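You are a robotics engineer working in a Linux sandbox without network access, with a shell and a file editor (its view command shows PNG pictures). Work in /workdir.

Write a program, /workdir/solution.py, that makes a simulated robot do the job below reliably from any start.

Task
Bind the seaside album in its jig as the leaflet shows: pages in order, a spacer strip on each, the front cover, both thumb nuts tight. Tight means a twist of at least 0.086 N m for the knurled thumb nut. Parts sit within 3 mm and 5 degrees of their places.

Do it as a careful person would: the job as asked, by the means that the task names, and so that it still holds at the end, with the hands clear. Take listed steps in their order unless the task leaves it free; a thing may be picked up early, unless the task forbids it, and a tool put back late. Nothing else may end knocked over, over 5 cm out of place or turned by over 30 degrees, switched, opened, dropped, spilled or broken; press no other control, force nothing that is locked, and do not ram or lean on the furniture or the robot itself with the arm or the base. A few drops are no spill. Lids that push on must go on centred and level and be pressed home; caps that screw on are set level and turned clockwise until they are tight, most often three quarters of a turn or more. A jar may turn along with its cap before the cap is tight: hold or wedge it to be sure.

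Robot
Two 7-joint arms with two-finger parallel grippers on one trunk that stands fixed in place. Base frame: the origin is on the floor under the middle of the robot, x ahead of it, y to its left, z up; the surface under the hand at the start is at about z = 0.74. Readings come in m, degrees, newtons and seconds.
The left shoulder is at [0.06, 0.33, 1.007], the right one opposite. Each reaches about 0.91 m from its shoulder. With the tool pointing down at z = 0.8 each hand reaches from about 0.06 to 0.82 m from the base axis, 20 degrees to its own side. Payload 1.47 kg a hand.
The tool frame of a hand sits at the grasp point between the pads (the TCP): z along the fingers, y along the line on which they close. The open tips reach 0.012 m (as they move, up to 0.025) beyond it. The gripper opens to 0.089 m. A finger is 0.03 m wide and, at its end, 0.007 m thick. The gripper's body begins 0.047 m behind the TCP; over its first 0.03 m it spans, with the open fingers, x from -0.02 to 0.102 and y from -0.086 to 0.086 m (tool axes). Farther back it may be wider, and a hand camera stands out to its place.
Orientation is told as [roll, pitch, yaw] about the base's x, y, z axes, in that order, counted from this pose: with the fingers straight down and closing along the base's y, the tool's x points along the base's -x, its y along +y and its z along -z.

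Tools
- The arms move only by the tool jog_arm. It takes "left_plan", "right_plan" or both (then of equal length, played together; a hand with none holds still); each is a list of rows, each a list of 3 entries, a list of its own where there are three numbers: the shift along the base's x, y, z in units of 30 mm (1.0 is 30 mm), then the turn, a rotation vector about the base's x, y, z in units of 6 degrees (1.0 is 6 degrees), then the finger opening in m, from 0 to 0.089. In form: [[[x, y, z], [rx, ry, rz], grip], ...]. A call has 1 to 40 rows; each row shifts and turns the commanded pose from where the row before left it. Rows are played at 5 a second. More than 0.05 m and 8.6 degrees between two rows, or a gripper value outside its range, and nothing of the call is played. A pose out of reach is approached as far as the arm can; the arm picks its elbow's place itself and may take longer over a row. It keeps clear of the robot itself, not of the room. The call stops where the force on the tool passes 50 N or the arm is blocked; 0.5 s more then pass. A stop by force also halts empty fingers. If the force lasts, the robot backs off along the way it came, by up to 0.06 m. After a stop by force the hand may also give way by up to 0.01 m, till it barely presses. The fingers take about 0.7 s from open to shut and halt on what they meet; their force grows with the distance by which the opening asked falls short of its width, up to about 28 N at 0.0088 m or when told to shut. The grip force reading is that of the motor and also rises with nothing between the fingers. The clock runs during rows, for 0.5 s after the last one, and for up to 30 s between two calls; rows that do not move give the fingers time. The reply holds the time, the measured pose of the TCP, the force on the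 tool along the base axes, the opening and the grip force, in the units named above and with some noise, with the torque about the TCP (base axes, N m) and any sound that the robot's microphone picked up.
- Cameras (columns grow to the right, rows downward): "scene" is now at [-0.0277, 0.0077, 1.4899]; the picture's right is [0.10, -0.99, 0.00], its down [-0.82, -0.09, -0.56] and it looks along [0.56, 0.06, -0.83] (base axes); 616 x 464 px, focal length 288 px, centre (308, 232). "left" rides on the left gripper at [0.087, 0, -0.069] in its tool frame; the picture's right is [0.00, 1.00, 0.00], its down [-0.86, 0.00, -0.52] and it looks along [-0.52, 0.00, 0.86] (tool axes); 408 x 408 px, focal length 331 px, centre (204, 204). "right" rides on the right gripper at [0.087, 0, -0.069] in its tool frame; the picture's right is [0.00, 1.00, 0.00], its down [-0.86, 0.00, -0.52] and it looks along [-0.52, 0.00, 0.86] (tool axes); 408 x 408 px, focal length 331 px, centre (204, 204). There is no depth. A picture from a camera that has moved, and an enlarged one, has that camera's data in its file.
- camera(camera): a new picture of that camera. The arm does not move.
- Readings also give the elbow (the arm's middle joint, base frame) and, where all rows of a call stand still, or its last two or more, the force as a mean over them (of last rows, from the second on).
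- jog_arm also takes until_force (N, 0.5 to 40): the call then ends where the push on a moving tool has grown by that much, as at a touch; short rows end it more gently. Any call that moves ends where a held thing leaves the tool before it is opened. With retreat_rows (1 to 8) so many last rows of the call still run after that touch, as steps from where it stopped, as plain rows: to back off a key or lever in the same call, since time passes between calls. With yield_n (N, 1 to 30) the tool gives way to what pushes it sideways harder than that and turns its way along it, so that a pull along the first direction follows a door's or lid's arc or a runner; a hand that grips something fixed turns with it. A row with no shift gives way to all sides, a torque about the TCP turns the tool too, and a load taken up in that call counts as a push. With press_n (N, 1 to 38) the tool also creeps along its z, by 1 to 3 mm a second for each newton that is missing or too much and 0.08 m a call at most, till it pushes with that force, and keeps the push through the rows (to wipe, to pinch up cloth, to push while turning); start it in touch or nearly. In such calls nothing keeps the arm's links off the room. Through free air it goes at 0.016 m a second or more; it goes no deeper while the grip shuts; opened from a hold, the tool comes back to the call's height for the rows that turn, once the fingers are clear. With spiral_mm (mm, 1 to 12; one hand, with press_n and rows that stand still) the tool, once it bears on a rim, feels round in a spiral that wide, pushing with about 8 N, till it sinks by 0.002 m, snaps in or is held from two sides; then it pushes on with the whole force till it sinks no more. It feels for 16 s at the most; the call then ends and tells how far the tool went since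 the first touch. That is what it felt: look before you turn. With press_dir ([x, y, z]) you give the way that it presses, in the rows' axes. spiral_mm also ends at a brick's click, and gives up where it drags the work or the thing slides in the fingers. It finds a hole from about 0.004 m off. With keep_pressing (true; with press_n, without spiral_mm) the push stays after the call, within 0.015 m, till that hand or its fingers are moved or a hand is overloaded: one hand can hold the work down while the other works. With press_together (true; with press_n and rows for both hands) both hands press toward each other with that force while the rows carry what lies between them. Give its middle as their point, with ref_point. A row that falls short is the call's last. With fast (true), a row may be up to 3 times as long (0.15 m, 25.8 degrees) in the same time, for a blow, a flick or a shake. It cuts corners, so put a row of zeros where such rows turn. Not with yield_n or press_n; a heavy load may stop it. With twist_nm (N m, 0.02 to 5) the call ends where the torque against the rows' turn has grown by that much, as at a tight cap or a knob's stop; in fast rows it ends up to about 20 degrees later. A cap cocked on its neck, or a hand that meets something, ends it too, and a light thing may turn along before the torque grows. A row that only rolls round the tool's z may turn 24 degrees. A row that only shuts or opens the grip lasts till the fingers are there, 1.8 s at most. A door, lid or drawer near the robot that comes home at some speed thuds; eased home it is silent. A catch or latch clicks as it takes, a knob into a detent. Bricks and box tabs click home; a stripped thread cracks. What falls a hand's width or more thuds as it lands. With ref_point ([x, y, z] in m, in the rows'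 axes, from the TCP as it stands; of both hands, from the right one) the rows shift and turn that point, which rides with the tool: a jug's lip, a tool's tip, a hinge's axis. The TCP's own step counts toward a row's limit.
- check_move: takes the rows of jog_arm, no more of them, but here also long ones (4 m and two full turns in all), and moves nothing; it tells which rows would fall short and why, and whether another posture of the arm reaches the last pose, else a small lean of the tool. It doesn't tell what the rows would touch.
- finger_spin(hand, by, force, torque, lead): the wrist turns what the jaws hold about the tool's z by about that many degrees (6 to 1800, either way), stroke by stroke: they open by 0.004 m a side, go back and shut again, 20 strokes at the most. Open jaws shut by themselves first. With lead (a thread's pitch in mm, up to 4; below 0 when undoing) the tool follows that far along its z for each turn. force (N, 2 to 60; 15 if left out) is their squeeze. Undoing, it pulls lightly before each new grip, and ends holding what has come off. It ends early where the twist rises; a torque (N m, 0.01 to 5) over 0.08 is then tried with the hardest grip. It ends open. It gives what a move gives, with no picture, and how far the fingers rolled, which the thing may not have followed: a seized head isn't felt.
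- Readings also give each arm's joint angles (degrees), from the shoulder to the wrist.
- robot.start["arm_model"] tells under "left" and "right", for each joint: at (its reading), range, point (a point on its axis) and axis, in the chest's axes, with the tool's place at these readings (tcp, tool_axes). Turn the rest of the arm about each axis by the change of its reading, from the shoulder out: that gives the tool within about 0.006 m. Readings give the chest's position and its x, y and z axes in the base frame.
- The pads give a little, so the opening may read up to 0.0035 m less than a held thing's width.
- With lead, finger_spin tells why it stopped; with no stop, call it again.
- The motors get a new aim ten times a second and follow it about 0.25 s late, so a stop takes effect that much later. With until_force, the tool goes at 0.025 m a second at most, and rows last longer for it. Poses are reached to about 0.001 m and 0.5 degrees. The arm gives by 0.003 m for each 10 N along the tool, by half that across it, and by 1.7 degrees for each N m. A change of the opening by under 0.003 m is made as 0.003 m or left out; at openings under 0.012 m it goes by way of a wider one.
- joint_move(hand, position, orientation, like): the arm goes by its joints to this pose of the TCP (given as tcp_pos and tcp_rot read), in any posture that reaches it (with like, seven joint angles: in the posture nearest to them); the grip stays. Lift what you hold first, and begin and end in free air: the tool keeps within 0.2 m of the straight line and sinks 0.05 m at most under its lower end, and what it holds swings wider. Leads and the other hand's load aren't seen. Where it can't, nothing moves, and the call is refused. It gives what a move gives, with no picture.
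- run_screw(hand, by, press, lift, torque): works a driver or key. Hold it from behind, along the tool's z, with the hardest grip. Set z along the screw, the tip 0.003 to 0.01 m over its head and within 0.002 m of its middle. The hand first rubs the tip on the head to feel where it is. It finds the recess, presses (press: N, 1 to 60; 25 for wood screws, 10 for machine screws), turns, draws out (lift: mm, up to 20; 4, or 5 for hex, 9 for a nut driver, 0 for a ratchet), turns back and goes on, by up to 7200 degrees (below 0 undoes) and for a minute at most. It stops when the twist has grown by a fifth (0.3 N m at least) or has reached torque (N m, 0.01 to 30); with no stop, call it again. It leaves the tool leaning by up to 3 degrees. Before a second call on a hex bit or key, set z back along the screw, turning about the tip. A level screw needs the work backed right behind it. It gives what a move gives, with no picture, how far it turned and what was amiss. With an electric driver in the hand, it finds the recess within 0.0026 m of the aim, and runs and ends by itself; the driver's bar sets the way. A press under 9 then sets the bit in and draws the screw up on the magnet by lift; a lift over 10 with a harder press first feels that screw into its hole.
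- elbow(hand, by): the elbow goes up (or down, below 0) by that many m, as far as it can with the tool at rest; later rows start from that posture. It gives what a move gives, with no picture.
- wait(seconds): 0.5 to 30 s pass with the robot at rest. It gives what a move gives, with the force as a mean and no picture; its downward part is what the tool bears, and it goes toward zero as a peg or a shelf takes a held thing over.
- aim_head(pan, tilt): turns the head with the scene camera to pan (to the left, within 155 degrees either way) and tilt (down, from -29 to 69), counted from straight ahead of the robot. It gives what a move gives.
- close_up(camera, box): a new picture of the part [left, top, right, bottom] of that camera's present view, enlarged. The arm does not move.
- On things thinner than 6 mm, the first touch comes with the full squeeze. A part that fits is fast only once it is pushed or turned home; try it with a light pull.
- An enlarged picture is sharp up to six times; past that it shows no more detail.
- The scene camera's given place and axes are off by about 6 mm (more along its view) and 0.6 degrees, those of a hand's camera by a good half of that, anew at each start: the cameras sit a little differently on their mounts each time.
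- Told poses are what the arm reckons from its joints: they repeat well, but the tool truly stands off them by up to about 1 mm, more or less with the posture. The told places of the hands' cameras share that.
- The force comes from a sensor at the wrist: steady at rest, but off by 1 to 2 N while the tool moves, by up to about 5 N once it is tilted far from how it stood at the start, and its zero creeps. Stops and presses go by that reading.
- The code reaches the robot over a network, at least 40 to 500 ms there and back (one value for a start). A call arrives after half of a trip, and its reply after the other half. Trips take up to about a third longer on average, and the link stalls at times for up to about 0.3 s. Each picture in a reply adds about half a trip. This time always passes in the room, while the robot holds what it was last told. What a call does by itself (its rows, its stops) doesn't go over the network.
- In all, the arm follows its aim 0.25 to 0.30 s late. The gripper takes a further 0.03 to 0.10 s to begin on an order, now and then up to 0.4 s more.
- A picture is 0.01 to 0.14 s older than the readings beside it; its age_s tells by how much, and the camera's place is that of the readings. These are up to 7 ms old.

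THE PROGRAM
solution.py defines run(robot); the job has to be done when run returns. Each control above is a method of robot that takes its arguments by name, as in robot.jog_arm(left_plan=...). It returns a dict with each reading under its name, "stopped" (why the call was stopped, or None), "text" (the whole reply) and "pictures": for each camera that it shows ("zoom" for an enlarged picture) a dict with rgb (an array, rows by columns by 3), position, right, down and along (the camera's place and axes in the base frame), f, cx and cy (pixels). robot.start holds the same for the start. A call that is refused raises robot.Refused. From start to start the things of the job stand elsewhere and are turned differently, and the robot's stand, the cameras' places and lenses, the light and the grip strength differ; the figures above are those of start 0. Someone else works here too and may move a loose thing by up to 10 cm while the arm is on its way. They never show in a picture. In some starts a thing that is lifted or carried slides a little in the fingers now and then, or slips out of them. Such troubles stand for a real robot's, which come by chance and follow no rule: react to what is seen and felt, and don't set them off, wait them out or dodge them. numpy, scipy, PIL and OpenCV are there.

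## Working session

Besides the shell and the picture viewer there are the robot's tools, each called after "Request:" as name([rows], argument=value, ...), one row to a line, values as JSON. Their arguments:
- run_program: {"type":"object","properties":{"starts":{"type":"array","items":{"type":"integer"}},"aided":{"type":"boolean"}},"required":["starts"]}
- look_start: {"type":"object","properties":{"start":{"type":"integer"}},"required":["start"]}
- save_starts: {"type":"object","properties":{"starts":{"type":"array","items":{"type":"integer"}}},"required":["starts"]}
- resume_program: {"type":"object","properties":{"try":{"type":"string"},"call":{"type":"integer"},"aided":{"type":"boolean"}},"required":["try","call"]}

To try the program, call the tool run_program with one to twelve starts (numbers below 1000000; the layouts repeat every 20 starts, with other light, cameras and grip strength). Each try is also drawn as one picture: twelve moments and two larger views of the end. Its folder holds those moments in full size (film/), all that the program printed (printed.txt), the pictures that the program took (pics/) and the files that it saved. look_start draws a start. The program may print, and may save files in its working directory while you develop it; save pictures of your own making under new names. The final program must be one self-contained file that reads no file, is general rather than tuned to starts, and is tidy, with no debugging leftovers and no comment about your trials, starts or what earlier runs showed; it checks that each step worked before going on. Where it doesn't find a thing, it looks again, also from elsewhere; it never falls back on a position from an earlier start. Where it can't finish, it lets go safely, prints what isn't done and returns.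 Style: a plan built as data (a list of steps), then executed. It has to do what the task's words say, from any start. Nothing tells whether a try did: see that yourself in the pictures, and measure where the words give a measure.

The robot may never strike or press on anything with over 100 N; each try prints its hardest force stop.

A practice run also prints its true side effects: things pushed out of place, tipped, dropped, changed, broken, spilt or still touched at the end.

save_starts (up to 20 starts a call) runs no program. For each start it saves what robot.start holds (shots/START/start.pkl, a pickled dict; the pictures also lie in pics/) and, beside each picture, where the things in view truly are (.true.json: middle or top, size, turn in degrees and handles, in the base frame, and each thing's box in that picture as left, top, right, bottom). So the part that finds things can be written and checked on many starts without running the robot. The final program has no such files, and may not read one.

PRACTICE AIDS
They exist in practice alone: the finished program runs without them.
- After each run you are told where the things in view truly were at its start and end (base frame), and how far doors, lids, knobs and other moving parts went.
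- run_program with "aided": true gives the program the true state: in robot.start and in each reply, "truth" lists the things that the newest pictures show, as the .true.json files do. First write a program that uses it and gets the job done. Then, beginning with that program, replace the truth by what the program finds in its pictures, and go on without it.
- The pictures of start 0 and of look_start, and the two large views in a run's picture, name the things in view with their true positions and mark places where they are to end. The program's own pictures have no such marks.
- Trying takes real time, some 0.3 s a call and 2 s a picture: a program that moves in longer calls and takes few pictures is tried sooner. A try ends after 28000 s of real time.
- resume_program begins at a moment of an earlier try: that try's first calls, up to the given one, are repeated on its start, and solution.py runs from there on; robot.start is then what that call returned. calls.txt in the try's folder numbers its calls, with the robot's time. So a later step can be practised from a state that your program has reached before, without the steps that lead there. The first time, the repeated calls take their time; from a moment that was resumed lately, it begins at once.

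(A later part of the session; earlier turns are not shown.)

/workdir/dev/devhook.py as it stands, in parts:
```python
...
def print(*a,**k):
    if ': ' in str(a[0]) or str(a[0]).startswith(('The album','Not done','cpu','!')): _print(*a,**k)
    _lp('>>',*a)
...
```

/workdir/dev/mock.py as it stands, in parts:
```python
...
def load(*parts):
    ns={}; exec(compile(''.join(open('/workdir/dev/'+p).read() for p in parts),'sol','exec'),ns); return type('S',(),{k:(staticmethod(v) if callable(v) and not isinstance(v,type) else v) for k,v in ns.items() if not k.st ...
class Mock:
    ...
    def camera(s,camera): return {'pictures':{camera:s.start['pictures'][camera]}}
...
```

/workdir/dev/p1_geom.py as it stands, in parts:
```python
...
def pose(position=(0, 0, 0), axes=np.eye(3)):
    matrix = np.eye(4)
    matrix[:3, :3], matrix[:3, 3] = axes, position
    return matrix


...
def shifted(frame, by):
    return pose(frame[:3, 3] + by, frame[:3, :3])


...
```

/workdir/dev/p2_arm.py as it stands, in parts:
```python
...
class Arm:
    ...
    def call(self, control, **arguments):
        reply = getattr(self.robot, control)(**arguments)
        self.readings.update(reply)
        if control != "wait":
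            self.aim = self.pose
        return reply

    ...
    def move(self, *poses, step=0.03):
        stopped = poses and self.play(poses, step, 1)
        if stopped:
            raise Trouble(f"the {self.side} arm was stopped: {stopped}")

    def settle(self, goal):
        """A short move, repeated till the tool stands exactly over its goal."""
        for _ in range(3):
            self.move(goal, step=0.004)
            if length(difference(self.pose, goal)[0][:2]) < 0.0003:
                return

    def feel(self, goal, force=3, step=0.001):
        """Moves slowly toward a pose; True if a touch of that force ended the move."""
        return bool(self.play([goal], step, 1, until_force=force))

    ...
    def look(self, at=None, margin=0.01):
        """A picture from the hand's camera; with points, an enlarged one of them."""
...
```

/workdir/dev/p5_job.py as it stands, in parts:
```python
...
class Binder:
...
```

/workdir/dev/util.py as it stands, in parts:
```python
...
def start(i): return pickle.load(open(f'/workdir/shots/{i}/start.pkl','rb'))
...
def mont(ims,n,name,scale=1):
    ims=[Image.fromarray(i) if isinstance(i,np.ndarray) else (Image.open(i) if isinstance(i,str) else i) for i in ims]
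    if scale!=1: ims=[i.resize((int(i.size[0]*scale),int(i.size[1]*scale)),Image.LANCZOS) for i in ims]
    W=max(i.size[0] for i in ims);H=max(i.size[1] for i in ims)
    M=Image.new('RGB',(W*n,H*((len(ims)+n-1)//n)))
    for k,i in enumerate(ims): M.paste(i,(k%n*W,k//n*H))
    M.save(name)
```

```bash
cd /workdir; ls runs | tail -12; cat dev/lg.sh; cat dev/devhook.py; cat dev/util.py; grep -n ">>" runs/019_start2015/log.txt | cut -c1-200 | head -120
```

```text
015_start1003
015_start1006
015_start1007
015_start1011
015_start1014
015_start1015
015_start1018
018_start1007
019_start1026
019_start2012
019_start2015
019_start2023
#!/bin/bash
# lg.sh dir from to
awk -v a=$2 -v b=$3 '{ if ($1+0>0) n=$1+0; if (n>=a && n<=b) print }' /workdir/runs/$1/log.txt | sed -E 's/ q=\[[^]]*\]//; s/, /,/g; s/stopped in row/row/; s/the commanded pose is now the measured one//' | cut -c1-${4:-230}

# ---- development hooks
import json as _json, time as _time
from PIL import Image as _Image
np.set_printoptions(precision=4,suppress=True,linewidth=220)
_lf=open('log.txt','w')
_print=print
def _lp(*a): _print(*a,file=_lf,flush=True)
def print(*a,**k):
    if ': ' in str(a[0]) or str(a[0]).startswith(('The album','Not done','cpu','!')): _print(*a,**k)
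    _lp('>>',*a)
class _Log:
    def __init__(s,robot):
        s._r=robot; s.start=robot.start; s.Refused=robot.Refused; s.n=0; s.last=dict(robot.start); s.tag=''
    def __getattr__(s,name):
        f=getattr(s._r,name)
        def g(**kw):
            s.n+=1
            try: r=f(**kw)
            except s.Refused as e:
                _lp(s.n,name,'REFUSED',e); raise
            if name in('camera','close_up'):
                pic=list(r['pictures'].values())[0]
                d={k:(v.tolist() if isinstance(v,np.ndarray) else v) for k,v in pic.items() if k!='rgb'}
                d['state']={k:v for k,v in s.last.items() if k.startswith(('left','right'))}; d['truth']=r.get('truth'); d['camera']=kw['camera']
                nm=f"p{s.n:03d}"; _Image.fromarray(pic['rgb']).save(nm+'.png'); _json.dump(d,open(nm+'.json','w'))
                _lp(s.n,name,kw.get('camera'),kw.get('box',''))
            elif name=='check_move': _lp(s.n,name,r['text'])
            else:
                s.last.update(r)
                h=kw.get('hand') or ('right' if 'right_plan' in kw else 'left')
                q=np.array(r[h+'_joint angles']); q[3]=180-q[3]
                if h=='left': q[::2]*=-1
                extra=[l for l in r['text'].split('\n') if not l.startswith(('left','right','time','chest','head','stops so','hardest','stopped'))]
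                opt={k:v for k,v in kw.items() if k not in('hand','position','orientation','like','left_plan','right_plan')}
                lk=''
                if 'like' in kw:
                    w=np.array(kw['like']); w[3]=180-w[3]
                    if h=='left': w[::2]*=-1
                    lk=f' dq={abs(w-q).max():.0f}'
                _lp(f"{s.n} {name[:5]} {h[0]} t={r['time']} p={r[h+'_tcp_pos']} r={r[h+'_tcp_rot']} F={r[h+'_wrist_force']} T={r[h+'_ft_torque']} w={r[h+'_gripper_width']} g={r[h+'_grasp_force']} q={q.round().astype(int).tolist()}{lk}",opt or '',('STOP '+str(r['stopped']).replace('the force on the tool changed by as much as was asked; the commanded pose now lies on the row\'s line, as far along as the tool got','touch')) if r['stopped'] else '',extra or '')
            return r
        return g
_run=run
def run(robot):
    t=_time.process_time()
    try: _run(_Log(robot))
    finally: print('cpu',round(_time.process_time()-t,1))
import json, pickle, numpy as np, cv2
from PIL import Image, ImageDraw
def loadpic(path):
    path=path.replace('.png','').replace('.json','')
    p=json.load(open(path+'.json'))
    for k in ('position','right','down','along'): p[k]=np.array(p[k])
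    p['rgb']=np.array(Image.open(path+'.png').convert('RGB'))
    return p
def start(i): return pickle.load(open(f'/workdir/shots/{i}/start.pkl','rb'))
def truth(i):
    th={}
    for c in ['scene','left','right']:
        for t in json.load(open(f'/workdir/shots/{i}/pics/000_{c}.true.json'))['things']:
            th[(t['name'],tuple(t['centre']))]=t
    return list(th.values())
def jig(i): return np.array([t for t in truth(i) if t['name']=='album back cover'][0]['centre'][:2])
def ray(p,u,v): return p['along']+(u-p['cx'])/p['f']*p['right']+(v-p['cy'])/p['f']*p['down']
def onz(p,u,v,z):
    d=ray(p,u,v); return p['position']+d*(z-p['position'][2])/d[2]
def proj(p,X):
    d=np.asarray(X,float)-p['position']; w=d@p['along']
    return np.stack([p['cx']+p['f']*(d@p['right'])/w,p['cy']+p['f']*(d@p['down'])/w],-1)
def ortho(p,z,x0,x1,y0,y1,res):
    xs=np.arange(x1,x0,-res); ys=np.arange(y1,y0,-res)
    X,Y=np.meshgrid(xs,ys,indexing='ij')
    uv=proj(p,np.stack([X,Y,np.full_like(X,z)],-1)).astype(np.float32)-0.5
    return cv2.remap(p['rgb'],uv[...,0],uv[...,1],cv2.INTER_LINEAR)
def mont(ims,n,name,scale=1):
    ims=[Image.fromarray(i) if isinstance(i,np.ndarray) else (Image.open(i) if isinstance(i,str) else i) for i in ims]
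    if scale!=1: ims=[i.resize((int(i.size[0]*scale),int(i.size[1]*scale)),Image.LANCZOS) for i in ims]
    W=max(i.size[0] for i in ims);H=max(i.size[1] for i in ims)
    M=Image.new('RGB',(W*n,H*((len(ims)+n-1)//n)))
    for k,i in enumerate(ims): M.paste(i,(k%n*W,k//n*H))
    M.save(name)
1:>> == finding the jig
3:>> == reading the leaflet
9:>> == finding the posts
19:>> face 0.7778534705314623 -0.002635953934356894
20:>> == calibrating the hand camera
31:>> calibration 5 [-2.1223 -4.5065  0.2215 -0.3331 -0.0938  0.0761  2.3485 -3.3764 -0.1223] 0.3356972635629313
32:>> correction [0.9999977770577555, -0.001323338154721495, -0.0016415406409285383, -0.0021222547077456677, 0.0013328584210745864, 0.9999822212180124, 0.005812119778498542, -0.0045065297194846875, 0.
33:>> == page 1
36:>> slots [0.7089 0.6302 0.3967 0.6136 0.406 ] [ 0.6496  0.6492  0.6488  0.6483  0.6479 -0.1062 -0.1502 -0.1942 -0.2382 -0.2822]
39:>> cards (array([181.0015,  19.488 ,  42.6026, 252.7404, 229.4457], dtype=float32), array([0.3849, 0.5202, 0.2435, 0.3687, 0.5383], dtype=float32)) [2 0 3 1 4]
42:>> posts [0.3408 0.1507 0.2525 0.0828]
54:>> card [ 0.0018 -0.0008 -0.0006] [-0.0028 -0.1572 -0.6778] to posts [ 0.0021 -0.0007  0.0151] [-13.0623   0.1475  -0.7173]
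57:>> card [-0.0002 -0.0001 -0.0003] [0.0001 0.0055 0.0239] to posts [-0.0004  0.0005  0.0082] [-13.0231   0.1618   0.0146]
67:>> posts [-0.9062 -1.0689 -0.9456 -0.6441]
68:>> top [253.9847 249.031  205.8052] [243.2814 225.4364 185.7617] [0.0422 0.0975 0.0999] (array(41.3855, dtype=float32), array(0.2364, dtype=float32))
69:>> == spacer strip 1
75:>> strip at [0.6704 0.1693 0.7645] [0.6711 0.1699 0.7644] -0.4616836668183928
84:>> strip [-0.      0.0003 -0.    ] [ 0.0004 -0.     -0.2286] 0.07017790783696039
89:>> lowered 0 -0.004614383108524578 -0.028 -0.02
95:>> lowered 0.001 -0.00471477267561915 -0.028 -0.02
99:>> lowered -0.001 -0.00471477267561915 -0.028 -0.02
105:>> lowered 0.002 0.0032856168914754402 -0.028 -0.02
111:>> lowered -0.002 0.00338526875819134 -0.028 -0.02
113:>> spacer strip 1: the part does not go on the posts
121:>> posts [0.4558 0.4693 0.3083 0.4223]
122:>> top [193.853  180.2341 146.7945] [197.2473 182.9937 149.0608] [-0.0169 -0.0148 -0.0148] (array(42.252, dtype=float32), array(0.2443, dtype=float32))
123:>> == spacer strip 1
129:>> strip at [0.6705 0.1689 0.7645] [0.671  0.1695 0.7644] -0.8474124003486179
138:>> strip [ 0.0005  0.001  -0.    ] [-0.0009  0.     -0.4982] 0.0699626206740933
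143:>> lowered 0 -0.0045211487168667075 -0.028 -0.02
149:>> lowered 0.001 -0.022621148716866712 -0.028 -0.02
157:>> posts [ 0.2854  0.0676  0.1821 -0.4186]
158:>> top [143.7055 115.6865  85.5628] [175.1793 162.7364 131.4292] [-0.192  -0.3292 -0.4098] (array(42.9356, dtype=float32), array(0.2497, dtype=float32))
159:>> == page 2
162:>> posts [ 0.3247 -0.0641  0.2554 -0.0169]
174:>> card [ 0.0017 -0.0004 -0.0005] [-0.0032 -0.1552 -0.6862] to posts [ 0.002  -0.0006  0.0155] [-12.7482   0.1539  -0.9497]
177:>> card [ 0.     -0.0001 -0.0004] [-0.0001 -0.0109 -0.0484] to posts [-0.0005  0.0003  0.0079] [-12.7489   0.0594  -0.2024]
187:>> posts [-0.1812 -0.0019 -0.2596  0.3317]
188:>> top [106.6755 173.878  175.1309] [ 94.8042 156.5873 157.0936] [0.1124 0.1017 0.1055] (array(180.4877, dtype=float32), array(0.3965, dtype=float32))
189:>> == spacer strip 2
195:>> strip at [0.6708 0.221  0.7641] [0.6709 0.222  0.7644] -0.48507090576528517
204:>> strip [ 0.0009  0.0006 -0.    ] [-0.0013  0.     -0.739 ] 0.07012311917145833
208:>> lowered 0 -0.01898285959502999 -0.023 -0.015
216:>> posts [0.1297 0.0863 0.0004 0.0489]
217:>> top [155.0686 124.9975  92.4278] [ 85.3566 141.811  143.0256] [ 0.5718 -0.1216 -0.4183] (array(181.2637, dtype=float32), array(0.4032, dtype=float32))
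218:>> == page 3
221:>> posts [ 0.4632  0.0155  0.4296 -0.084 ]
233:>> card [ 0.0029  0.0001 -0.0004] [-0.0018 -0.1523 -0.6784] to posts [0.0033 0.0002 0.0152] [-12.6575   0.0626  -0.7988]
236:>> card [ 0.0002  0.0001 -0.0003] [0.     0.0006 0.0025] to posts [-0.0006  0.0003  0.0089] [-12.7096   0.0841   0.2055]
245:>> posts [-0.2213 -0.1311 -0.4132  0.0019]
246:>> top [131.017  114.8295 182.1807] [111.8531  97.712  158.5331] [0.1519 0.1541 0.1351] (array(253.9501, dtype=float32), array(0.3836, dtype=float32))
247:>> == spacer strip 3
253:>> strip at [0.6711 0.2728 0.7637] [0.671  0.274  0.7644] -0.48282349323891116
262:>> strip [0.0004 0.0001 0.    ] [-0.     -0.     -0.7606] 0.06991480406687083
265:>> lowered 0 -0.01299126085819513 -0.018000000000000002 -0.010000000000000002
273:>> posts [ 0.0719 -0.04   -0.0375 -0.1594]
274:>> top [149.995  121.2673  89.4346] [105.8005  93.1468 152.1359] [ 0.3357  0.2519 -0.5092] (array(252.8705, dtype=float32), array(0.3877, dtype=float32))
275:>> == page 4
278:>> posts [0.282  0.3366 0.1442 0.3603]
290:>> card [ 0.0018 -0.     -0.0007] [ 0.002  -0.1385 -0.622 ] to posts [0.0017 0.0006 0.0166] [-12.5549  -0.2314  -0.4838]
293:>> card [ 0.0001 -0.0001 -0.0002] [-0.      0.0037  0.0164] to posts [-0.0002  0.0002  0.0076] [-12.6057  -0.1526   0.0364]
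303:>> posts [-0.2316 -0.2694 -0.1894 -0.2521]
304:>> top [204.9299 135.2954  98.6462] [182.05   117.3037  85.1324] [0.1154 0.1372 0.1397] (array(19.9167, dtype=float32), array(0.5324, dtype=float32))
305:>> == page 4
306:>> page 4: the left arm finds no free way to [ 0.545 -0.2    0.964]
309:>> posts [ 0.2208 -0.3352  0.1384 -0.1739]
310:>> top [229.1597 151.1733 110.4913] [200.903  130.8861  95.6859] [0.1286 0.1391 0.1372] (array(20.0729, dtype=float32), array(0.5237, dtype=float32))
311:>> == page 4
312:>> page 4: the left arm finds no free way to [ 0.546 -0.201  0.964]
315:>> posts [ 0.0603 -0.0435 -0.0148  0.0038]
316:>> top [205.9074 136.2605  98.9196] [181.7497 117.6856  85.4361] [0.1217 0.141  0.139 ] (array(20.0903, dtype=float32), array(0.5299, dtype=float32))
317:>> == page 4
318:>> page 4: the left arm finds no free way to [ 0.547 -0.201  0.964]
321:>> posts [-0.1869  0.0781 -0.3277 -0.0179]
322:>> top [219.1775 145.2837 105.4449] [192.1452 124.4182  90.9404] [0.1285 0.1495 0.1408] (array(19.8476, dtype=float32), array(0.5267, dtype=float32))
325:>> Not done: page 4, spacer strip 4, the front cover, screwing on the far nut, screwing on the near nut, tightening the far nut, tightening the near nut, taking the hands away
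326:>> cpu 8.0
```

```bash
cd /workdir; dev/lg.sh 019_start2015 76 152; for s in 1026 2012 2023; do echo $s; grep -E ">> (lowered|strip \[)" runs/019_start$s/log.txt; done
```

```text
76 jog_a l t=124.0 p=[0.6512,0.0951,0.8345] r=[-0.1,0.1,-179.7] F=[-0.3,0.1,-0.2] T=[-0.01,-0.05,0.01] w=0.02 g=18.4   
77 jog_a l t=125.1 p=[0.6495,0.095,0.8337] r=[-0.1,0.1,-179.7] F=[-0.3,-0.5,0.1] T=[0.09,-0.07,0.0] w=0.02 g=18.0   
78 jog_a l t=128.5 p=[0.6495,0.0952,0.8233] r=[-0.1,0.1,-179.7] F=[0.2,-0.5,0.5] T=[0.08,0.0,0.01] w=0.02 g=18.0 {'until_force': 3.5} STOP row 14 (left hand): touch 
>> lowered -0.001 -0.00471477267561915 -0.028 -0.02
79 jog_a l t=130.0 p=[0.6495,0.0953,0.8345] r=[-0.1,0.2,-179.7] F=[0.1,-0.4,-0.5] T=[0.07,0.0,0.02] w=0.02 g=18.5   
80 jog_a l t=131.1 p=[0.6525,0.0952,0.833] r=[-0.2,0.1,-179.7] F=[-0.3,0.1,-0.2] T=[0.01,-0.07,0.03] w=0.02 g=18.4   
81 jog_a l t=132.1 p=[0.6523,0.094,0.8343] r=[-0.1,0.2,-179.7] F=[-0.1,-0.4,-0.4] T=[0.08,-0.02,0.02] w=0.02 g=18.7   
82 jog_a l t=133.2 p=[0.6524,0.0953,0.8342] r=[-0.1,0.1,-179.7] F=[-0.2,-0.3,-0.5] T=[0.07,-0.04,0.03] w=0.02 g=18.7   
83 jog_a l t=135.2 p=[0.6526,0.0953,0.8313] r=[-0.2,0.2,-179.7] F=[-0.1,-0.4,0.1] T=[0.06,-0.02,0.0] w=0.02 g=18.2 {'until_force': 3.5} STOP row 7 (left hand): touch 
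>> lowered 0.002 0.0032856168914754402 -0.028 -0.02
84 jog_a l t=136.3 p=[0.6527,0.0952,0.8346] r=[-0.1,0.1,-179.7] F=[-0.2,-0.2,0.1] T=[0.05,-0.03,0.0] w=0.02 g=18.1   
85 jog_a l t=137.6 p=[0.6474,0.0941,0.8336] r=[-0.1,0.2,-179.7] F=[0.0,-0.1,-0.3] T=[0.03,0.01,0.01] w=0.02 g=18.5   
86 jog_a l t=138.7 p=[0.6484,0.0952,0.8335] r=[-0.1,0.1,-179.7] F=[0.2,-0.5,-0.1] T=[0.08,0.02,0.02] w=0.02 g=18.4   
87 jog_a l t=139.7 p=[0.6484,0.095,0.8349] r=[-0.1,0.2,-179.7] F=[0.1,-0.7,-0.2] T=[0.12,0.0,0.03] w=0.02 g=18.2   
88 jog_a l t=141.7 p=[0.6489,0.0951,0.8314] r=[-0.1,0.2,-179.7] F=[-0.6,-0.5,0.2] T=[0.07,-0.1,0.01] w=0.02 g=18.7 {'until_force': 3.5} STOP row 7 (left hand): touch 
>> lowered -0.002 0.00338526875819134 -0.028 -0.02
89 jog_a l t=142.7 p=[0.6488,0.095,0.8338] r=[-0.1,0.2,-179.7] F=[0.1,-0.6,-0.2] T=[0.1,0.02,0.01] w=0.02 g=18.6   
>> spacer strip 1: the part does not go on the posts
90 jog_a l t=144.6 p=[0.6711,0.1701,0.8589] r=[-0.2,-0.1,179.6] F=[-0.3,0.0,-0.1] T=[0.02,-0.03,0.01] w=0.02 g=18.8   
91 jog_a l t=149.6 p=[0.6713,0.17,0.7825] r=[-0.1,-0.1,179.6] F=[-0.5,-0.3,0.3] T=[0.05,-0.09,0.01] w=0.02 g=18.9 {'until_force': 3} STOP row 21 (left hand): touch 
92 jog_a l t=150.9 p=[0.6713,0.17,0.7825] r=[-0.1,-0.2,179.6] F=[-0.5,-0.2,0.1] T=[0.05,-0.08,0.01] w=0.0341 g=0.1   
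93 jog_a l t=152.1 p=[0.671,0.1697,0.7946] r=[-0.1,-0.1,179.6] F=[0.3,-0.2,-0.1] T=[0.04,0.03,0.02] w=0.0341 g=0.1   
94 jog_a l t=153.4 p=[0.6706,0.1701,0.8453] r=[-0.1,-0.1,179.6] F=[-0.2,-0.1,-0.3] T=[0.03,-0.02,0.02] w=0.0341 g=0.0   
95 jog_a l t=156.6 p=[0.6505,0.1601,0.8736] r=[-0.3,35.0,89.4] F=[-0.1,-0.2,-0.1] T=[-0.01,0.01,0.03] w=0.0341 g=0.0   
96 close_up left [122,79,296,253]
>> posts [0.4558 0.4693 0.3083 0.4223]
>> top [193.853  180.2341 146.7945] [197.2473 182.9937 149.0608] [-0.0169 -0.0148 -0.0148] (array(42.252,dtype=float32),array(0.2443,dtype=float32))
>> == spacer strip 1
97 jog_a l t=158.4 p=[0.6505,0.1601,0.8736] r=[-0.2,35.0,89.5] F=[-0.2,-0.3,-0.2] T=[0.0,0.0,0.03] w=0.0876 g=0.0   
98 jog_a l t=161.7 p=[0.675,0.1592,0.9619] r=[-0.1,-0.3,179.6] F=[-0.4,0.1,0.0] T=[-0.01,-0.06,0.02] w=0.0876 g=0.1   
99 camera left 
100 jog_a l t=163.9 p=[0.6709,0.1683,0.8452] r=[-0.2,-0.3,179.0] F=[-0.3,-0.4,-0.4] T=[0.08,-0.04,0.0] w=0.0876 g=0.0   
101 close_up left [114,101,303,290]
>> strip at [0.6705 0.1689 0.7645] [0.671  0.1695 0.7644] -0.8474124003486179
102 jog_a l t=165.7 p=[0.671,0.1683,0.8455] r=[-0.2,-0.3,179.1] F=[-0.3,-0.5,-0.4] T=[0.09,-0.03,0.01] w=0.0337 g=0.0   
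103 jog_a l t=167.0 p=[0.6712,0.1693,0.7939] r=[-0.2,-0.3,179.0] F=[-0.3,-0.5,0.0] T=[0.08,-0.05,0.0] w=0.0337 g=0.1   
104 jog_a l t=168.7 p=[0.6707,0.1703,0.7824] r=[-0.2,-0.3,179.0] F=[-0.2,-0.3,-0.3] T=[0.06,-0.03,0.02] w=0.0337 g=0.1 {'until_force': 3.5}  
105 jog_a l t=170.2 p=[0.6707,0.1703,0.7826] r=[-0.2,-0.3,179.0] F=[-0.2,-0.4,-0.4] T=[0.07,-0.01,0.0] w=0.02 g=18.2   
106 jog_a l t=171.8 p=[0.6708,0.17,0.7976] r=[-0.2,-0.3,179.0] F=[0.1,-0.2,-0.4] T=[0.03,0.02,0.01] w=0.02 g=17.9 {'until_force': 15}  
107 jog_a l t=173.3 p=[0.6713,0.1699,0.8582] r=[-0.2,-0.3,179.0] F=[-0.2,-0.3,0.0] T=[0.07,-0.03,0.01] w=0.02 g=17.9   
108 jog_a l t=174.9 p=[0.6499,0.0962,0.8455] r=[-0.2,-0.4,179.5] F=[-0.4,-0.1,0.0] T=[0.02,-0.04,0.0] w=0.02 g=17.5   
109 close_up left [92,156,335,399]
>> strip [ 0.0005  0.001  -0.    ] [-0.0009  0.     -0.4982] 0.0699626206740933
110 jog_a l t=176.8 p=[0.6501,0.0963,0.8344] r=[-0.2,-0.4,-180.0] F=[-0.5,-0.6,0.0] T=[0.1,-0.08,0.0] w=0.02 g=18.1   
111 jog_a l t=177.8 p=[0.6503,0.0953,0.8347] r=[-0.2,-0.4,-180.0] F=[-0.3,-0.3,-0.2] T=[0.06,-0.04,0.01] w=0.02 g=17.6   
112 jog_a l t=178.9 p=[0.6501,0.0952,0.8332] r=[-0.2,-0.4,-180.0] F=[-0.1,-0.4,0.1] T=[0.06,-0.02,0.01] w=0.02 g=18.3   
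113 jog_a l t=181.9 p=[0.6499,0.0948,0.8235] r=[-0.2,-0.4,-180.0] F=[0.0,0.0,-0.3] T=[0.01,0.0,0.01] w=0.02 g=17.8 {'until_force': 3.5} STOP row 12 (left hand): touch 
>> lowered 0 -0.0045211487168667075 -0.028 -0.02
114 jog_a l t=183.4 p=[0.6494,0.0945,0.834] r=[-0.2,-0.4,-180.0] F=[-0.1,-0.4,0.1] T=[0.07,-0.01,0.0] w=0.02 g=17.8   
115 jog_a l t=184.4 p=[0.651,0.0958,0.834] r=[-0.2,-0.4,-180.0] F=[-0.1,-0.4,-0.2] T=[0.09,-0.03,0.02] w=0.02 g=17.2   
116 jog_a l t=185.5 p=[0.651,0.0946,0.8339] r=[-0.2,-0.4,-180.0] F=[0.0,-0.6,-0.5] T=[0.1,0.0,0.02] w=0.02 g=17.5   
117 jog_a l t=186.5 p=[0.6509,0.0954,0.8339] r=[-0.2,-0.4,-180.0] F=[0.1,-0.2,0.0] T=[0.05,0.01,0.01] w=0.02 g=17.9   
118 jog_a l t=193.8 p=[0.6515,0.0956,0.8054] r=[-0.2,-0.4,-180.0] F=[0.0,-0.3,0.3] T=[0.07,0.0,0.02] w=0.02 g=17.8 {'until_force': 3.5} STOP row 33 (left hand): touch 
>> lowered 0.001 -0.022621148716866712 -0.028 -0.02
119 jog_a l t=194.9 p=[0.6514,0.0955,0.8063] r=[-0.2,-0.4,-180.0] F=[-0.2,-0.7,-0.2] T=[0.11,-0.03,0.01] w=0.02 g=17.8   
120 jog_a l t=196.2 p=[0.6506,0.0956,0.8065] r=[-0.2,-0.4,-180.0] F=[-0.2,0.0,-0.3] T=[0.0,-0.04,0.01] w=0.026 g=0.1   
121 jog_a l t=197.8 p=[0.6516,0.0955,0.8264] r=[-0.2,-0.4,-180.0] F=[-0.1,-0.3,-0.4] T=[0.05,-0.02,0.01] w=0.026 g=0.0   
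122 jog_a l t=199.1 p=[0.6516,0.0953,0.8767] r=[-0.1,-0.3,-180.0] F=[-0.2,-0.5,-0.3] T=[0.07,-0.03,0.01] w=0.026 g=0.0   
123 jog_a l t=200.6 p=[0.6516,0.0954,0.8765] r=[-0.2,-0.4,-180.0] F=[-0.2,-0.5,-0.2] T=[0.09,-0.03,0.01] w=0.0876 g=0.1   
124 jog_a l t=204.0 p=[0.6504,0.1608,0.8748] r=[0.1,35.1,89.7] F=[-0.1,-0.6,0.2] T=[0.06,0.02,0.02] w=0.0876 g=0.0   
125 close_up left [121,80,294,253]
>> posts [ 0.2854  0.0676  0.1821 -0.4186]
>> top [143.7055 115.6865  85.5628] [175.1793 162.7364 131.4292] [-0.192  -0.3292 -0.4098] (array(42.9356,dtype=float32),array(0.2497,dtype=float32))
>> == page 2
126 jog_a l t=205.3 p=[0.6511,0.1602,0.8727] r=[0.2,35.1,89.7] F=[-0.3,0.1,-0.4] T=[-0.06,0.0,0.03] w=0.0876 g=0.0   
127 close_up left [121,79,296,254]
>> posts [ 0.3247 -0.0641  0.2554 -0.0169]
128 joint r t=207.9 p=[0.5658,-0.106,0.9469] r=[-0.2,-24.0,-0.5] F=[-0.2,-0.2,-0.1] T=[0.01,-0.02,0.01] w=0.0147 g=0.1 dq=1   
129 jog_a r t=209.8 p=[0.5656,-0.1049,0.9471] r=[-0.2,-24.0,-0.5] F=[0.1,-0.3,-0.1] T=[0.03,0.01,0.01] w=0.018 g=0.1   
130 jog_a r t=211.4 p=[0.5665,-0.1061,0.8453] r=[0.3,-23.8,-0.8] F=[0.1,-0.2,0.2] T=[0.02,0.04,0.0] w=0.018 g=0.1   
131 jog_a r t=214.9 p=[0.582,-0.1064,0.8101] r=[0.3,-23.8,-0.8] F=[-0.1,-0.1,0.0] T=[-0.01,-0.01,0.0] w=0.018 g=0.1 {'until_force': 3.5}  
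132 jog_a r t=216.1 p=[0.5819,-0.1055,0.81] r=[0.5,-23.9,-0.6] F=[-0.1,1.8,0.0] T=[0.07,-0.04,0.09] w=0.002 g=23.8   
133 jog_a r t=217.8 p=[0.5821,-0.1054,0.8254] r=[0.4,-23.8,-0.7] F=[0.2,0.5,-0.7] T=[0.02,0.06,0.06] w=0.002 g=24.3 {'until_force': 15}  
134 jog_a r t=220.1 p=[0.5815,-0.1058,0.9906] r=[0.9,-24.0,-1.0] F=[-0.1,0.0,-0.5] T=[0.0,0.02,0.0] w=0.002 g=24.2   
135 jog_a r t=223.0 p=[0.5839,0.0356,0.9372] r=[78.4,-5.1,-24.4] F=[-0.2,0.0,-0.4] T=[0.01,-0.04,-0.07] w=0.002 g=24.5   
136 jog_a r t=224.8 p=[0.5835,0.0462,0.836] r=[78.3,-5.2,-24.4] F=[0.1,-0.3,-0.2] T=[0.01,-0.02,-0.03] w=0.002 g=24.2   
137 jog_a r t=225.9 p=[0.5833,0.0462,0.8362] r=[78.3,-5.1,-24.4] F=[0.1,-0.2,-0.3] T=[0.01,-0.02,-0.03] w=0.002 g=24.3   
138 close_up left [92,46,322,276]
>> card [ 0.0017 -0.0004 -0.0005] [-0.0032 -0.1552 -0.6862] to posts [ 0.002  -0.0006  0.0155] [-12.7482   0.1539  -0.9497]
139 jog_a r t=227.5 p=[0.5815,0.0462,0.8289] r=[78.3,-5.1,-23.6] F=[0.2,-0.2,-0.1] T=[0.0,-0.02,0.0] w=0.002 g=24.6   
140 close_up left [99,55,318,274]
>> card [ 0.     -0.0001 -0.0004] [-0.0001 -0.0109 -0.0484] to posts [-0.0005  0.0003  0.0079] [-12.7489   0.0594  -0.2024]
141 jog_a r t=228.9 p=[0.5827,0.0453,0.827] r=[78.3,-5.1,-23.6] F=[0.4,-0.1,-0.1] T=[-0.01,-0.01,0.0] w=0.002 g=24.2   
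142 jog_a r t=229.9 p=[0.5818,0.0463,0.826] r=[78.3,-5.1,-23.6] F=[0.3,-0.1,-0.1] T=[-0.02,-0.01,-0.01] w=0.002 g=24.5   
143 jog_a r t=231.0 p=[0.5826,0.0453,0.8269] r=[78.3,-5.1,-23.6] F=[0.2,-0.1,-0.5] T=[0.05,-0.03,-0.04] w=0.002 g=24.3   
144 jog_a r t=234.7 p=[0.5824,0.0453,0.8129] r=[78.3,-5.1,-23.5] F=[0.1,0.4,0.0] T=[0.02,-0.02,0.05] w=0.002 g=24.1 {'until_force': 3}  
145 jog_a r t=235.9 p=[0.5824,0.0453,0.8127] r=[78.3,-5.1,-23.6] F=[0.4,-0.3,-0.2] T=[0.0,-0.03,0.0] w=0.0152 g=0.1   
146 jog_a r t=238.0 p=[0.569,0.0156,0.8197] r=[78.3,-5.1,-23.6] F=[0.0,0.1,0.0] T=[0.02,-0.06,-0.05] w=0.0147 g=0.0   
147 jog_a r t=241.6 p=[0.5825,-0.105,0.9901] r=[0.2,-23.9,-0.6] F=[-0.3,-0.2,0.1] T=[0.0,-0.03,0.0] w=0.0147 g=0.1   
148 jog_a l t=244.9 p=[0.6158,0.0855,0.8704] r=[0.1,0.1,179.6] F=[-0.1,-0.1,0.3] T=[0.04,-0.02,0.0] w=0.0876 g=0.0   
149 close_up left [82,41,289,248]
>> posts [-0.1812 -0.0019 -0.2596  0.3317]
>> top [106.6755 173.878  175.1309] [ 94.8042 156.5873 157.0936] [0.1124 0.1017 0.1055] (array(180.4877,dtype=float32),array(0.3965,dtype=float32))
>> == spacer strip 2
150 jog_a l t=246.3 p=[0.6157,0.0857,0.8704] r=[0.1,0.1,179.5] F=[-0.2,-0.1,0.4] T=[0.03,-0.01,0.01] w=0.0876 g=0.1   
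151 jog_a l t=248.2 p=[0.6771,0.1591,0.9629] r=[0.1,0.1,179.5] F=[0.4,-0.4,-0.1] T=[0.07,0.08,0.01] w=0.0876 g=0.0   
152 camera left 
1026
>> strip [ 0.     -0.0014  0.    ] [ 0.      0.     -0.0351] 0.070030382451434
>> lowered 0 -0.023146577276765723 -0.028 -0.02
>> strip [-0.0002 -0.001   0.    ] [-0.0015  0.003   0.4281] 0.0699268349306921
>> lowered 0 -0.01820451465351758 -0.023 -0.015
>> strip [-0.0004 -0.0002  0.    ] [ 0.    -0.     0.683] 0.07009917722316841
>> lowered 0 -0.005599509822421744 -0.018000000000000002 -0.010000000000000002
>> lowered 0.001 0.0019004901775782068 -0.018000000000000002 -0.010000000000000002
>> lowered -0.001 -0.013203526679074762 -0.018000000000000002 -0.010000000000000002
2012
2023
>> strip [ 0.0001  0.0006 -0.    ] [0.0023 0.0024 0.6691] 0.06966835230041486
>> lowered 0 -0.022957207307338745 -0.028 -0.02
>> strip [-0.001   0.0018  0.    ] [-0.     -0.      0.0563] 0.07019637488934882
>> lowered 0 -0.006526578960473595 -0.023 -0.015
>> lowered 0.001 0.0012734210395263235 -0.023 -0.015
>> lowered -0.001 -0.018726578960473694 -0.023 -0.015
>> strip [-0.001   0.0013  0.    ] [-0.0025 -0.0025  0.4816] 0.07015793066481857
>> lowered 0 -0.013273197092936173 -0.018000000000000002 -0.010000000000000002
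```

```bash
cd /workdir/dev; python -c "
from util import *
d='/workdir/runs/019_start2015/'
import os
print(sorted(f for f in os.listdir(d) if f.endswith('.png'))[:40])
mont([d+'p149.png',d+'p109.png',d+'p096.png',d+'p125.png'],2,'/workdir/view/a.png',1.5)
"
```

```text
['film.png', 'p001.png', 'p005.png', 'p006.png', 'p008.png', 'p017.png', 'p019.png', 'p021.png', 'p023.png', 'p025.png', 'p027.png', 'p029.png', 'p031.png', 'p042.png', 'p044.png', 'p053.png', 'p056.png', 'p058.png', 'p066.png', 'p096.png', 'p099.png', 'p101.png', 'p109.png', 'p125.png', 'p127.png', 'p138.png', 'p140.png', 'p149.png', 'p152.png', 'p154.png', 'p162.png', 'p172.png', 'p174.png', 'p185.png', 'p187.png', 'p195.png', 'p198.png', 'p200.png', 'p208.png', 'p217.png']
```

View /workdir/view/a.png

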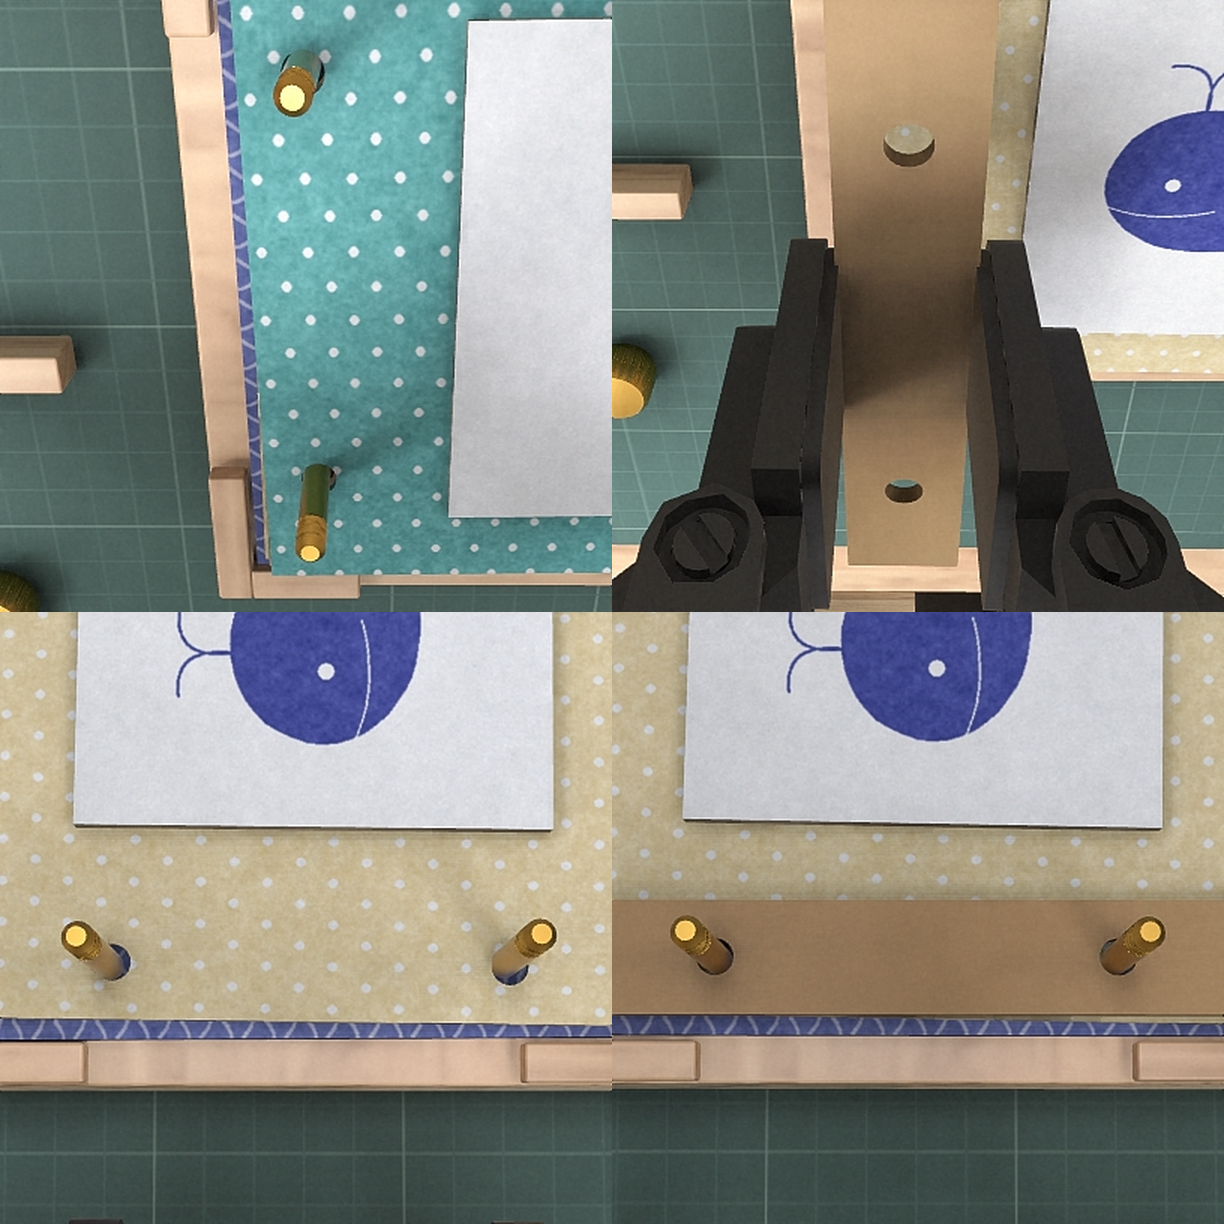

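```bash
cd /workdir; dev/lg.sh 019_start2015 64 75; ls dev/e*.py; cat dev/e7.py | head -40; cat dev/build.sh
```

```text
64 jog_a l t=105.4 p=[0.671,0.17,0.858] r=[-0.1,0.1,179.8] F=[-0.2,-0.3,0.0] T=[0.05,-0.03,0.01] w=0.02 g=18.3   
65 jog_a l t=107.1 p=[0.6504,0.0951,0.8457] r=[-0.1,0.2,179.8] F=[-0.4,-0.4,-0.1] T=[0.08,-0.08,-0.01] w=0.02 g=18.7   
66 close_up left [90,157,334,401]
>> strip [-0.      0.0003 -0.    ] [ 0.0004 -0.     -0.2286] 0.07017790783696039
67 jog_a l t=108.9 p=[0.6499,0.095,0.8342] r=[-0.2,0.1,-179.7] F=[-0.2,-0.4,-0.2] T=[0.07,-0.05,0.01] w=0.02 g=18.8   
68 jog_a l t=109.9 p=[0.6499,0.095,0.8341] r=[-0.1,0.1,-179.7] F=[-0.2,-0.5,-0.1] T=[0.09,-0.04,0.01] w=0.02 g=19.0   
69 jog_a l t=111.0 p=[0.6511,0.0949,0.8343] r=[-0.1,0.1,-179.7] F=[-0.4,-0.1,-0.3] T=[0.03,-0.08,0.01] w=0.02 g=18.7   
70 jog_a l t=114.5 p=[0.6512,0.0949,0.8234] r=[-0.2,0.2,-179.7] F=[-0.3,0.0,0.1] T=[0.03,-0.05,0.02] w=0.02 g=18.4 {'until_force': 3.5} STOP row 14 (left hand): touch 
>> lowered 0 -0.004614383108524578 -0.028 -0.02
71 jog_a l t=116.0 p=[0.6509,0.095,0.8341] r=[-0.1,0.1,-179.7] F=[-0.3,0.1,-0.5] T=[0.0,-0.07,0.0] w=0.02 g=18.4   
72 jog_a l t=117.0 p=[0.6509,0.0951,0.8338] r=[-0.1,0.1,-179.7] F=[-0.3,0.1,-0.6] T=[-0.01,-0.06,0.01] w=0.02 g=18.6   
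73 jog_a l t=118.1 p=[0.6522,0.0939,0.8338] r=[-0.1,0.1,-179.7] F=[-0.1,0.1,-0.5] T=[0.0,-0.04,0.01] w=0.02 g=18.4   
74 jog_a l t=119.2 p=[0.651,0.0949,0.834] r=[-0.1,0.1,-179.7] F=[0.1,-0.4,-0.3] T=[0.06,0.01,0.01] w=0.02 g=18.1   
75 jog_a l t=122.6 p=[0.6515,0.0953,0.8233] r=[-0.1,0.1,-179.7] F=[-0.5,-0.3,0.5] T=[0.05,-0.08,0.01] w=0.02 g=18.7 {'until_force': 3.5} STOP row 14 (left hand): touch 
>> lowered 0.001 -0.00471477267561915 -0.028 -0.02
dev/e1.py
dev/e2.py
dev/e3.py
dev/e4.py
dev/e5.py
dev/e6.py
dev/e7.py

BENCH_Z=.74
def setup(robot,J):
    rd=dict(robot.start); room=Room(J[1]-.665); B=pose([*J,0])
    room.boxes={'rack':(B,(-.066,-.32,0),(.066,-.12,.907)),'jig':(B,(-.066,-.085,0),(.066,.085,.81)),'leaf':(B,(.16,-.27,0),(.37,.27,1.01))}
    L,R=Arm(robot,'left',rd,room),Arm(robot,'right',rd,room); L.other,R.other=R,L
    return L,R,B
def run(robot):
    T=robot.start['truth']
    J=[t for t in T if 'back cover' in t['name']][0]['centre'][:2]
    L,R,B=setup(robot,J)
    P=B@pose((0,.066,.81)); posts=apply(P,[[-.035,0,0],[.035,0,0]])
    obs=P@pose((0,.067,.064),rot('x',-35)@rot('z',90)@TOOL_DOWN)
    for v in (P@hand_down((0,.055,.12),90),obs,P@hand_down((0,.055,.06),90),P@hand_down((-.025,.025,.08),135),P@hand_down((-.03,.02,.12),180),P@hand_down((-.035,-.01,.06),180)):
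        L.glide(v); L.look(posts,.012)
    L.grip(0)
    L.move(B@hand_down((0,.066,.812),180)); L.feel(B@hand_down((0,.066,.79),180),4,.001); L.call('wait',seconds=.5)
    L.move(B@hand_down((0,.066,.88),180),B@hand_down((-.07,.105,.88),180),B@hand_down((-.07,.105,.79),180)); L.feel(B@hand_down((-.07,.105,.76),180),4,.001); L.call('wait',seconds=.5)
    L.move(B@hand_down((-.07,.105,.88),180)); L.grip(.088)
    L.glide(B@hand_down((0.02,.22,.96),180)); L.look()
    L.glide(B@hand_down((0.02,.14,.84),180)); L.look(apply(B,[[-.037,.14,.764],[.077,.14,.764]]),.012)
    L.glide(B@hand_down((-.09,.2,.94),180)); L.look()
    N=[t['centre'][:2] for t in robot.camera(camera='left')['truth'] if 'nut' in t['name']]
    L.glide(hand_down((*N[0],.84),180)); L.look([[*N[0],.762]],.025)
    L.glide(B@hand_down((-.06,.36,.96),180))
    robot.camera(camera='scene')
    sc=Picture(robot.start['pictures']['scene'])
    robot.close_up(camera='scene',box=sc.box_round(apply(B,[[.165,.27,.74],[.165,-.27,.74],[.36,.27,1.01],[.36,-.27,1.01]]),.02))
    R.glide(B@hand_down((-.03,.066,.96),0)); R.look(posts,.012)
    R.glide(B@hand_down((-.03,-.2,.96),0)); R.look()
    R.glide(B@hand_down((-.07,-.24,.96),0)); R.look()
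#!/bin/bash
cd /workdir/dev
cat p0_head.py p1_geom.py p2_arm.py p3_pic.py p4_find.py p5_job.py "$@" > ../solution.py
python -m py_compile ../solution.py && rm -rf ../__pycache__
```

```bash
cd /workdir/dev; cat > e8.py <<'EOF'

import pickle
def resumed(robot):
    st=pickle.load(open('/workdir/shots/2015/start.pkl','rb')) if False else None
    s=dict(robot.start)
    s['pictures']={k:robot.camera(camera=k)['pictures'][k] for k in ('left','right')}
    if 'arm_model' not in s: s['arm_model']={'left':{'point':[[.06,.33,0]]},'right':{'point':[[.06,-.33,0]]}}
    robot.start=s
    return Binder(robot)
def run(robot):
    job=resumed(robot); L=job.left; L.opening=0.016
    home=L.pose
    home=pose((0.6505,0.0955,0.834),home[:3,:3])
    for d in ((0,0),(0,-.001),(0,.001),(.001,0),(-.001,0),(.002,0),(-.002,0.001),(0,0.003)):
        L.settle(shifted(home,(*d,0)))
        L.feel(shifted(home,(*d,-.034)),3.5)
        print('! first',d,L.pose[:3,3])
        if L.pose[2,3]>0.812:
            r=L.call('jog_arm',left_plan=[[[0,0,0],[0,0,0],L.opening]]*5,press_n=5,spiral_mm=3)
            print('! spiral',r['time'],L.pose[:3,3],r['stopped'])
            L.look()
        L.move(pose((*L.pose[:2,3],0.834),home[:3,:3]),step=0.004)
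EOF
./build.sh e8.py devhook.py
```

```text
(no output)
```

Request:
resume_program(try="019_start2015", call=69)

```text
start 2015: the program ran to its end; ended at 214 s after 50 calls; force stops 0; side effects: album spacer is still touched; picture: runs/020_start2015/film.png
truly, at the start (base frame, m): whale album page middle [0.65, -0.19, 0.825], turned 90.0 degrees; spacer strip middle [0.67, 0.17, 0.762], turned -90.0 degrees; seahorse album page middle [0.65, -0.102, 0.825], turned 90.0 degrees; spacer strip middle [0.67, 0.222, 0.762], turned -90.0 degrees; octopus album page middle [0.65, -0.234, 0.825], turned 90.0 degrees; spacer strip middle [0.67, 0.274, 0.762], turned -90.0 degrees; compass album page middle [0.65, -0.146, 0.825], turned 90.0 degrees; spacer strip middle [0.67, 0.326, 0.762], turned -90.0 degrees; album front cover middle [0.65, -0.279, 0.828], turned 90.0 degrees; knurled thumb nut middle [0.559, 0.175, 0.755], turned -103.0 degrees; knurled thumb nut middle [0.545, 0.27, 0.755], turned 90.0 degrees; album back cover middle [0.65, 0.03, 0.792], turned -90.0 degrees; album project board middle [0.63, 0.03, 0.76], turned -90.0 degrees
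truly, at the end (base frame, m): whale album page middle [0.649, 0.03, 0.78], turned -91.0 degrees; spacer strip middle [0.648, 0.095, 0.814], turned -90.0 degrees; seahorse album page middle [0.65, -0.101, 0.825], turned 90.0 degrees; spacer strip middle [0.67, 0.222, 0.762], turned -90.0 degrees; octopus album page middle [0.65, -0.233, 0.825], turned 90.0 degrees; spacer strip middle [0.67, 0.274, 0.762], turned -90.0 degrees; compass album page middle [0.65, -0.145, 0.825], turned 90.0 degrees; spacer strip middle [0.67, 0.326, 0.762], turned -90.0 degrees; album front cover middle [0.65, -0.279, 0.828], turned 90.0 degrees; knurled thumb nut middle [0.559, 0.175, 0.755], turned -103.0 degrees; album back cover middle [0.649, 0.03, 0.792], turned -90.0 degrees; album project board middle [0.63, 0.03, 0.76], turned -90.0 degrees; album leaflet middle [0.912, 0.034, 0.873], turned -90.0 degrees
! first (0, 0) [0.6506 0.095  0.8236]
! spiral 123.3 [0.6506 0.0972 0.8052] stopped in row 5 (left hand): it sank and bears again, or is held from two sides; the commanded pose is now the measured one
! first (0, -0.001) [0.6506 0.0945 0.8316]
! spiral 134.5 [0.6508 0.0978 0.8231] stopped in row 5 (left hand): it sank and bears again, or is held from two sides; the commanded pose is now the measured one
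! first (0, 0.001) [0.6512 0.0968 0.8051]
! first (0.001, 0) [0.6516 0.0957 0.8306]
! spiral 162.6 [0.6525 0.0975 0.8051] stopped in row 5 (left hand): it sank and bears again, or is held from two sides; the commanded pose is now the measured one
! first (-0.001, 0) [0.6494 0.0955 0.8315]
! spiral 172.2 [0.6506 0.0957 0.8234] stopped in row 5 (left hand): it sank and bears again, or is held from two sides; the commanded pose is now the measured one
! first (0.002, 0) [0.6525 0.0955 0.8309]
! spiral 181.7 [0.6525 0.0962 0.8053] stopped in row 5 (left hand): it sank and bears again, or is held from two sides; the commanded pose is now the measured one
! first (-0.002, 0.001) [0.6481 0.0968 0.8314]
! spiral 197.3 [0.6508 0.0964 0.8053] stopped in row 5 (left hand): it sank and bears again, or is held from two sides; the commanded pose is now the measured one
! first (0, 0.003) [0.6502 0.0989 0.8313]
! spiral 212.2 [0.6496 0.0945 0.8234] stopped in row 5 (left hand): it sank and bears again, or is held from two sides; the commanded pose is now the measured one
cpu 1.3
```

```bash
cd /workdir; grep -E "spiral" runs/020_start2015/log.txt | sed -E 's/ q=\[[^]]*\]//' | grep -v '>>' | cut -c1-420; cd dev; python -c "
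from util import *
import glob
f=sorted(glob.glob('/workdir/runs/020_start2015/p*.png'))[2:]
mont(f,4,'/workdir/view/a.png',0.8)
"
```

```text
7 jog_a l t=123.3 p=[0.6506, 0.0972, 0.8052] r=[0.2, 0.1, 180.0] F=[-0.1, -0.2, 0.5] T=[-0.01, -0.07, 0.04] w=0.02 g=18.1 {'press_n': 5, 'spiral_mm': 3} STOP stopped in row 5 (left hand): it sank and bears again, or is held from two sides; the commanded pose is now the measured one ['the left tool went since the first touch: [-0.0001, 0.0024, -0.0183]']
12 jog_a l t=134.5 p=[0.6508, 0.0978, 0.8231] r=[0.2, 0.1, 179.7] F=[0.1, -1.4, 0.8] T=[0.01, -0.01, 0.06] w=0.02 g=18.3 {'press_n': 5, 'spiral_mm': 3} STOP stopped in row 5 (left hand): it sank and bears again, or is held from two sides; the commanded pose is now the measured one ['the left tool went since the first touch: [0.0, 0.0034, -0.008]']
24 jog_a l t=162.6 p=[0.6525, 0.0975, 0.8051] r=[0.7, 0.2, 179.7] F=[-0.4, 0.0, 1.4] T=[0.0, 0.01, 0.01] w=0.02 g=18.5 {'press_n': 5, 'spiral_mm': 3} STOP stopped in row 5 (left hand): it sank and bears again, or is held from two sides; the commanded pose is now the measured one ['the left tool went since the first touch: [0.0006, 0.0021, -0.0183]']
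29 jog_a l t=172.2 p=[0.6506, 0.0957, 0.8234] r=[-0.2, 0.1, -179.8] F=[-0.3, -0.2, 0.6] T=[0.05, -0.05, 0.01] w=0.02 g=18.6 {'press_n': 5, 'spiral_mm': 3} STOP stopped in row 5 (left hand): it sank and bears again, or is held from two sides; the commanded pose is now the measured one ['the left tool went since the first touch: [0.001, 0.0001, -0.008]']
34 jog_a l t=181.7 p=[0.6525, 0.0962, 0.8053] r=[0.2, -0.2, -179.9] F=[-0.5, 0.0, 1.3] T=[0.07, 0.04, 0.0] w=0.02 g=18.6 {'press_n': 5, 'spiral_mm': 3} STOP stopped in row 5 (left hand): it sank and bears again, or is held from two sides; the commanded pose is now the measured one ['the left tool went since the first touch: [-0.0005, 0.0008, -0.0256]']
41 jog_a l t=197.3 p=[0.6508, 0.0964, 0.8053] r=[0.1, 0.2, -180.0] F=[-0.1, 0.0, 1.1] T=[-0.01, 0.01, 0.0] w=0.02 g=18.6 {'press_n': 5, 'spiral_mm': 3} STOP stopped in row 5 (left hand): it sank and bears again, or is held from two sides; the commanded pose is now the measured one ['the left tool went since the first touch: [0.0026, -0.0003, -0.0262]']
48 jog_a l t=212.2 p=[0.6496, 0.0945, 0.8234] r=[-0.2, 0.3, -180.0] F=[0.1, -0.3, 0.2] T=[0.07, 0.01, 0.0] w=0.02 g=18.6 {'press_n': 5, 'spiral_mm': 3} STOP stopped in row 5 (left hand): it sank and bears again, or is held from two sides; the commanded pose is now the measured one ['the left tool went since the first touch: [-0.0009, -0.0041, -0.008]']
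```

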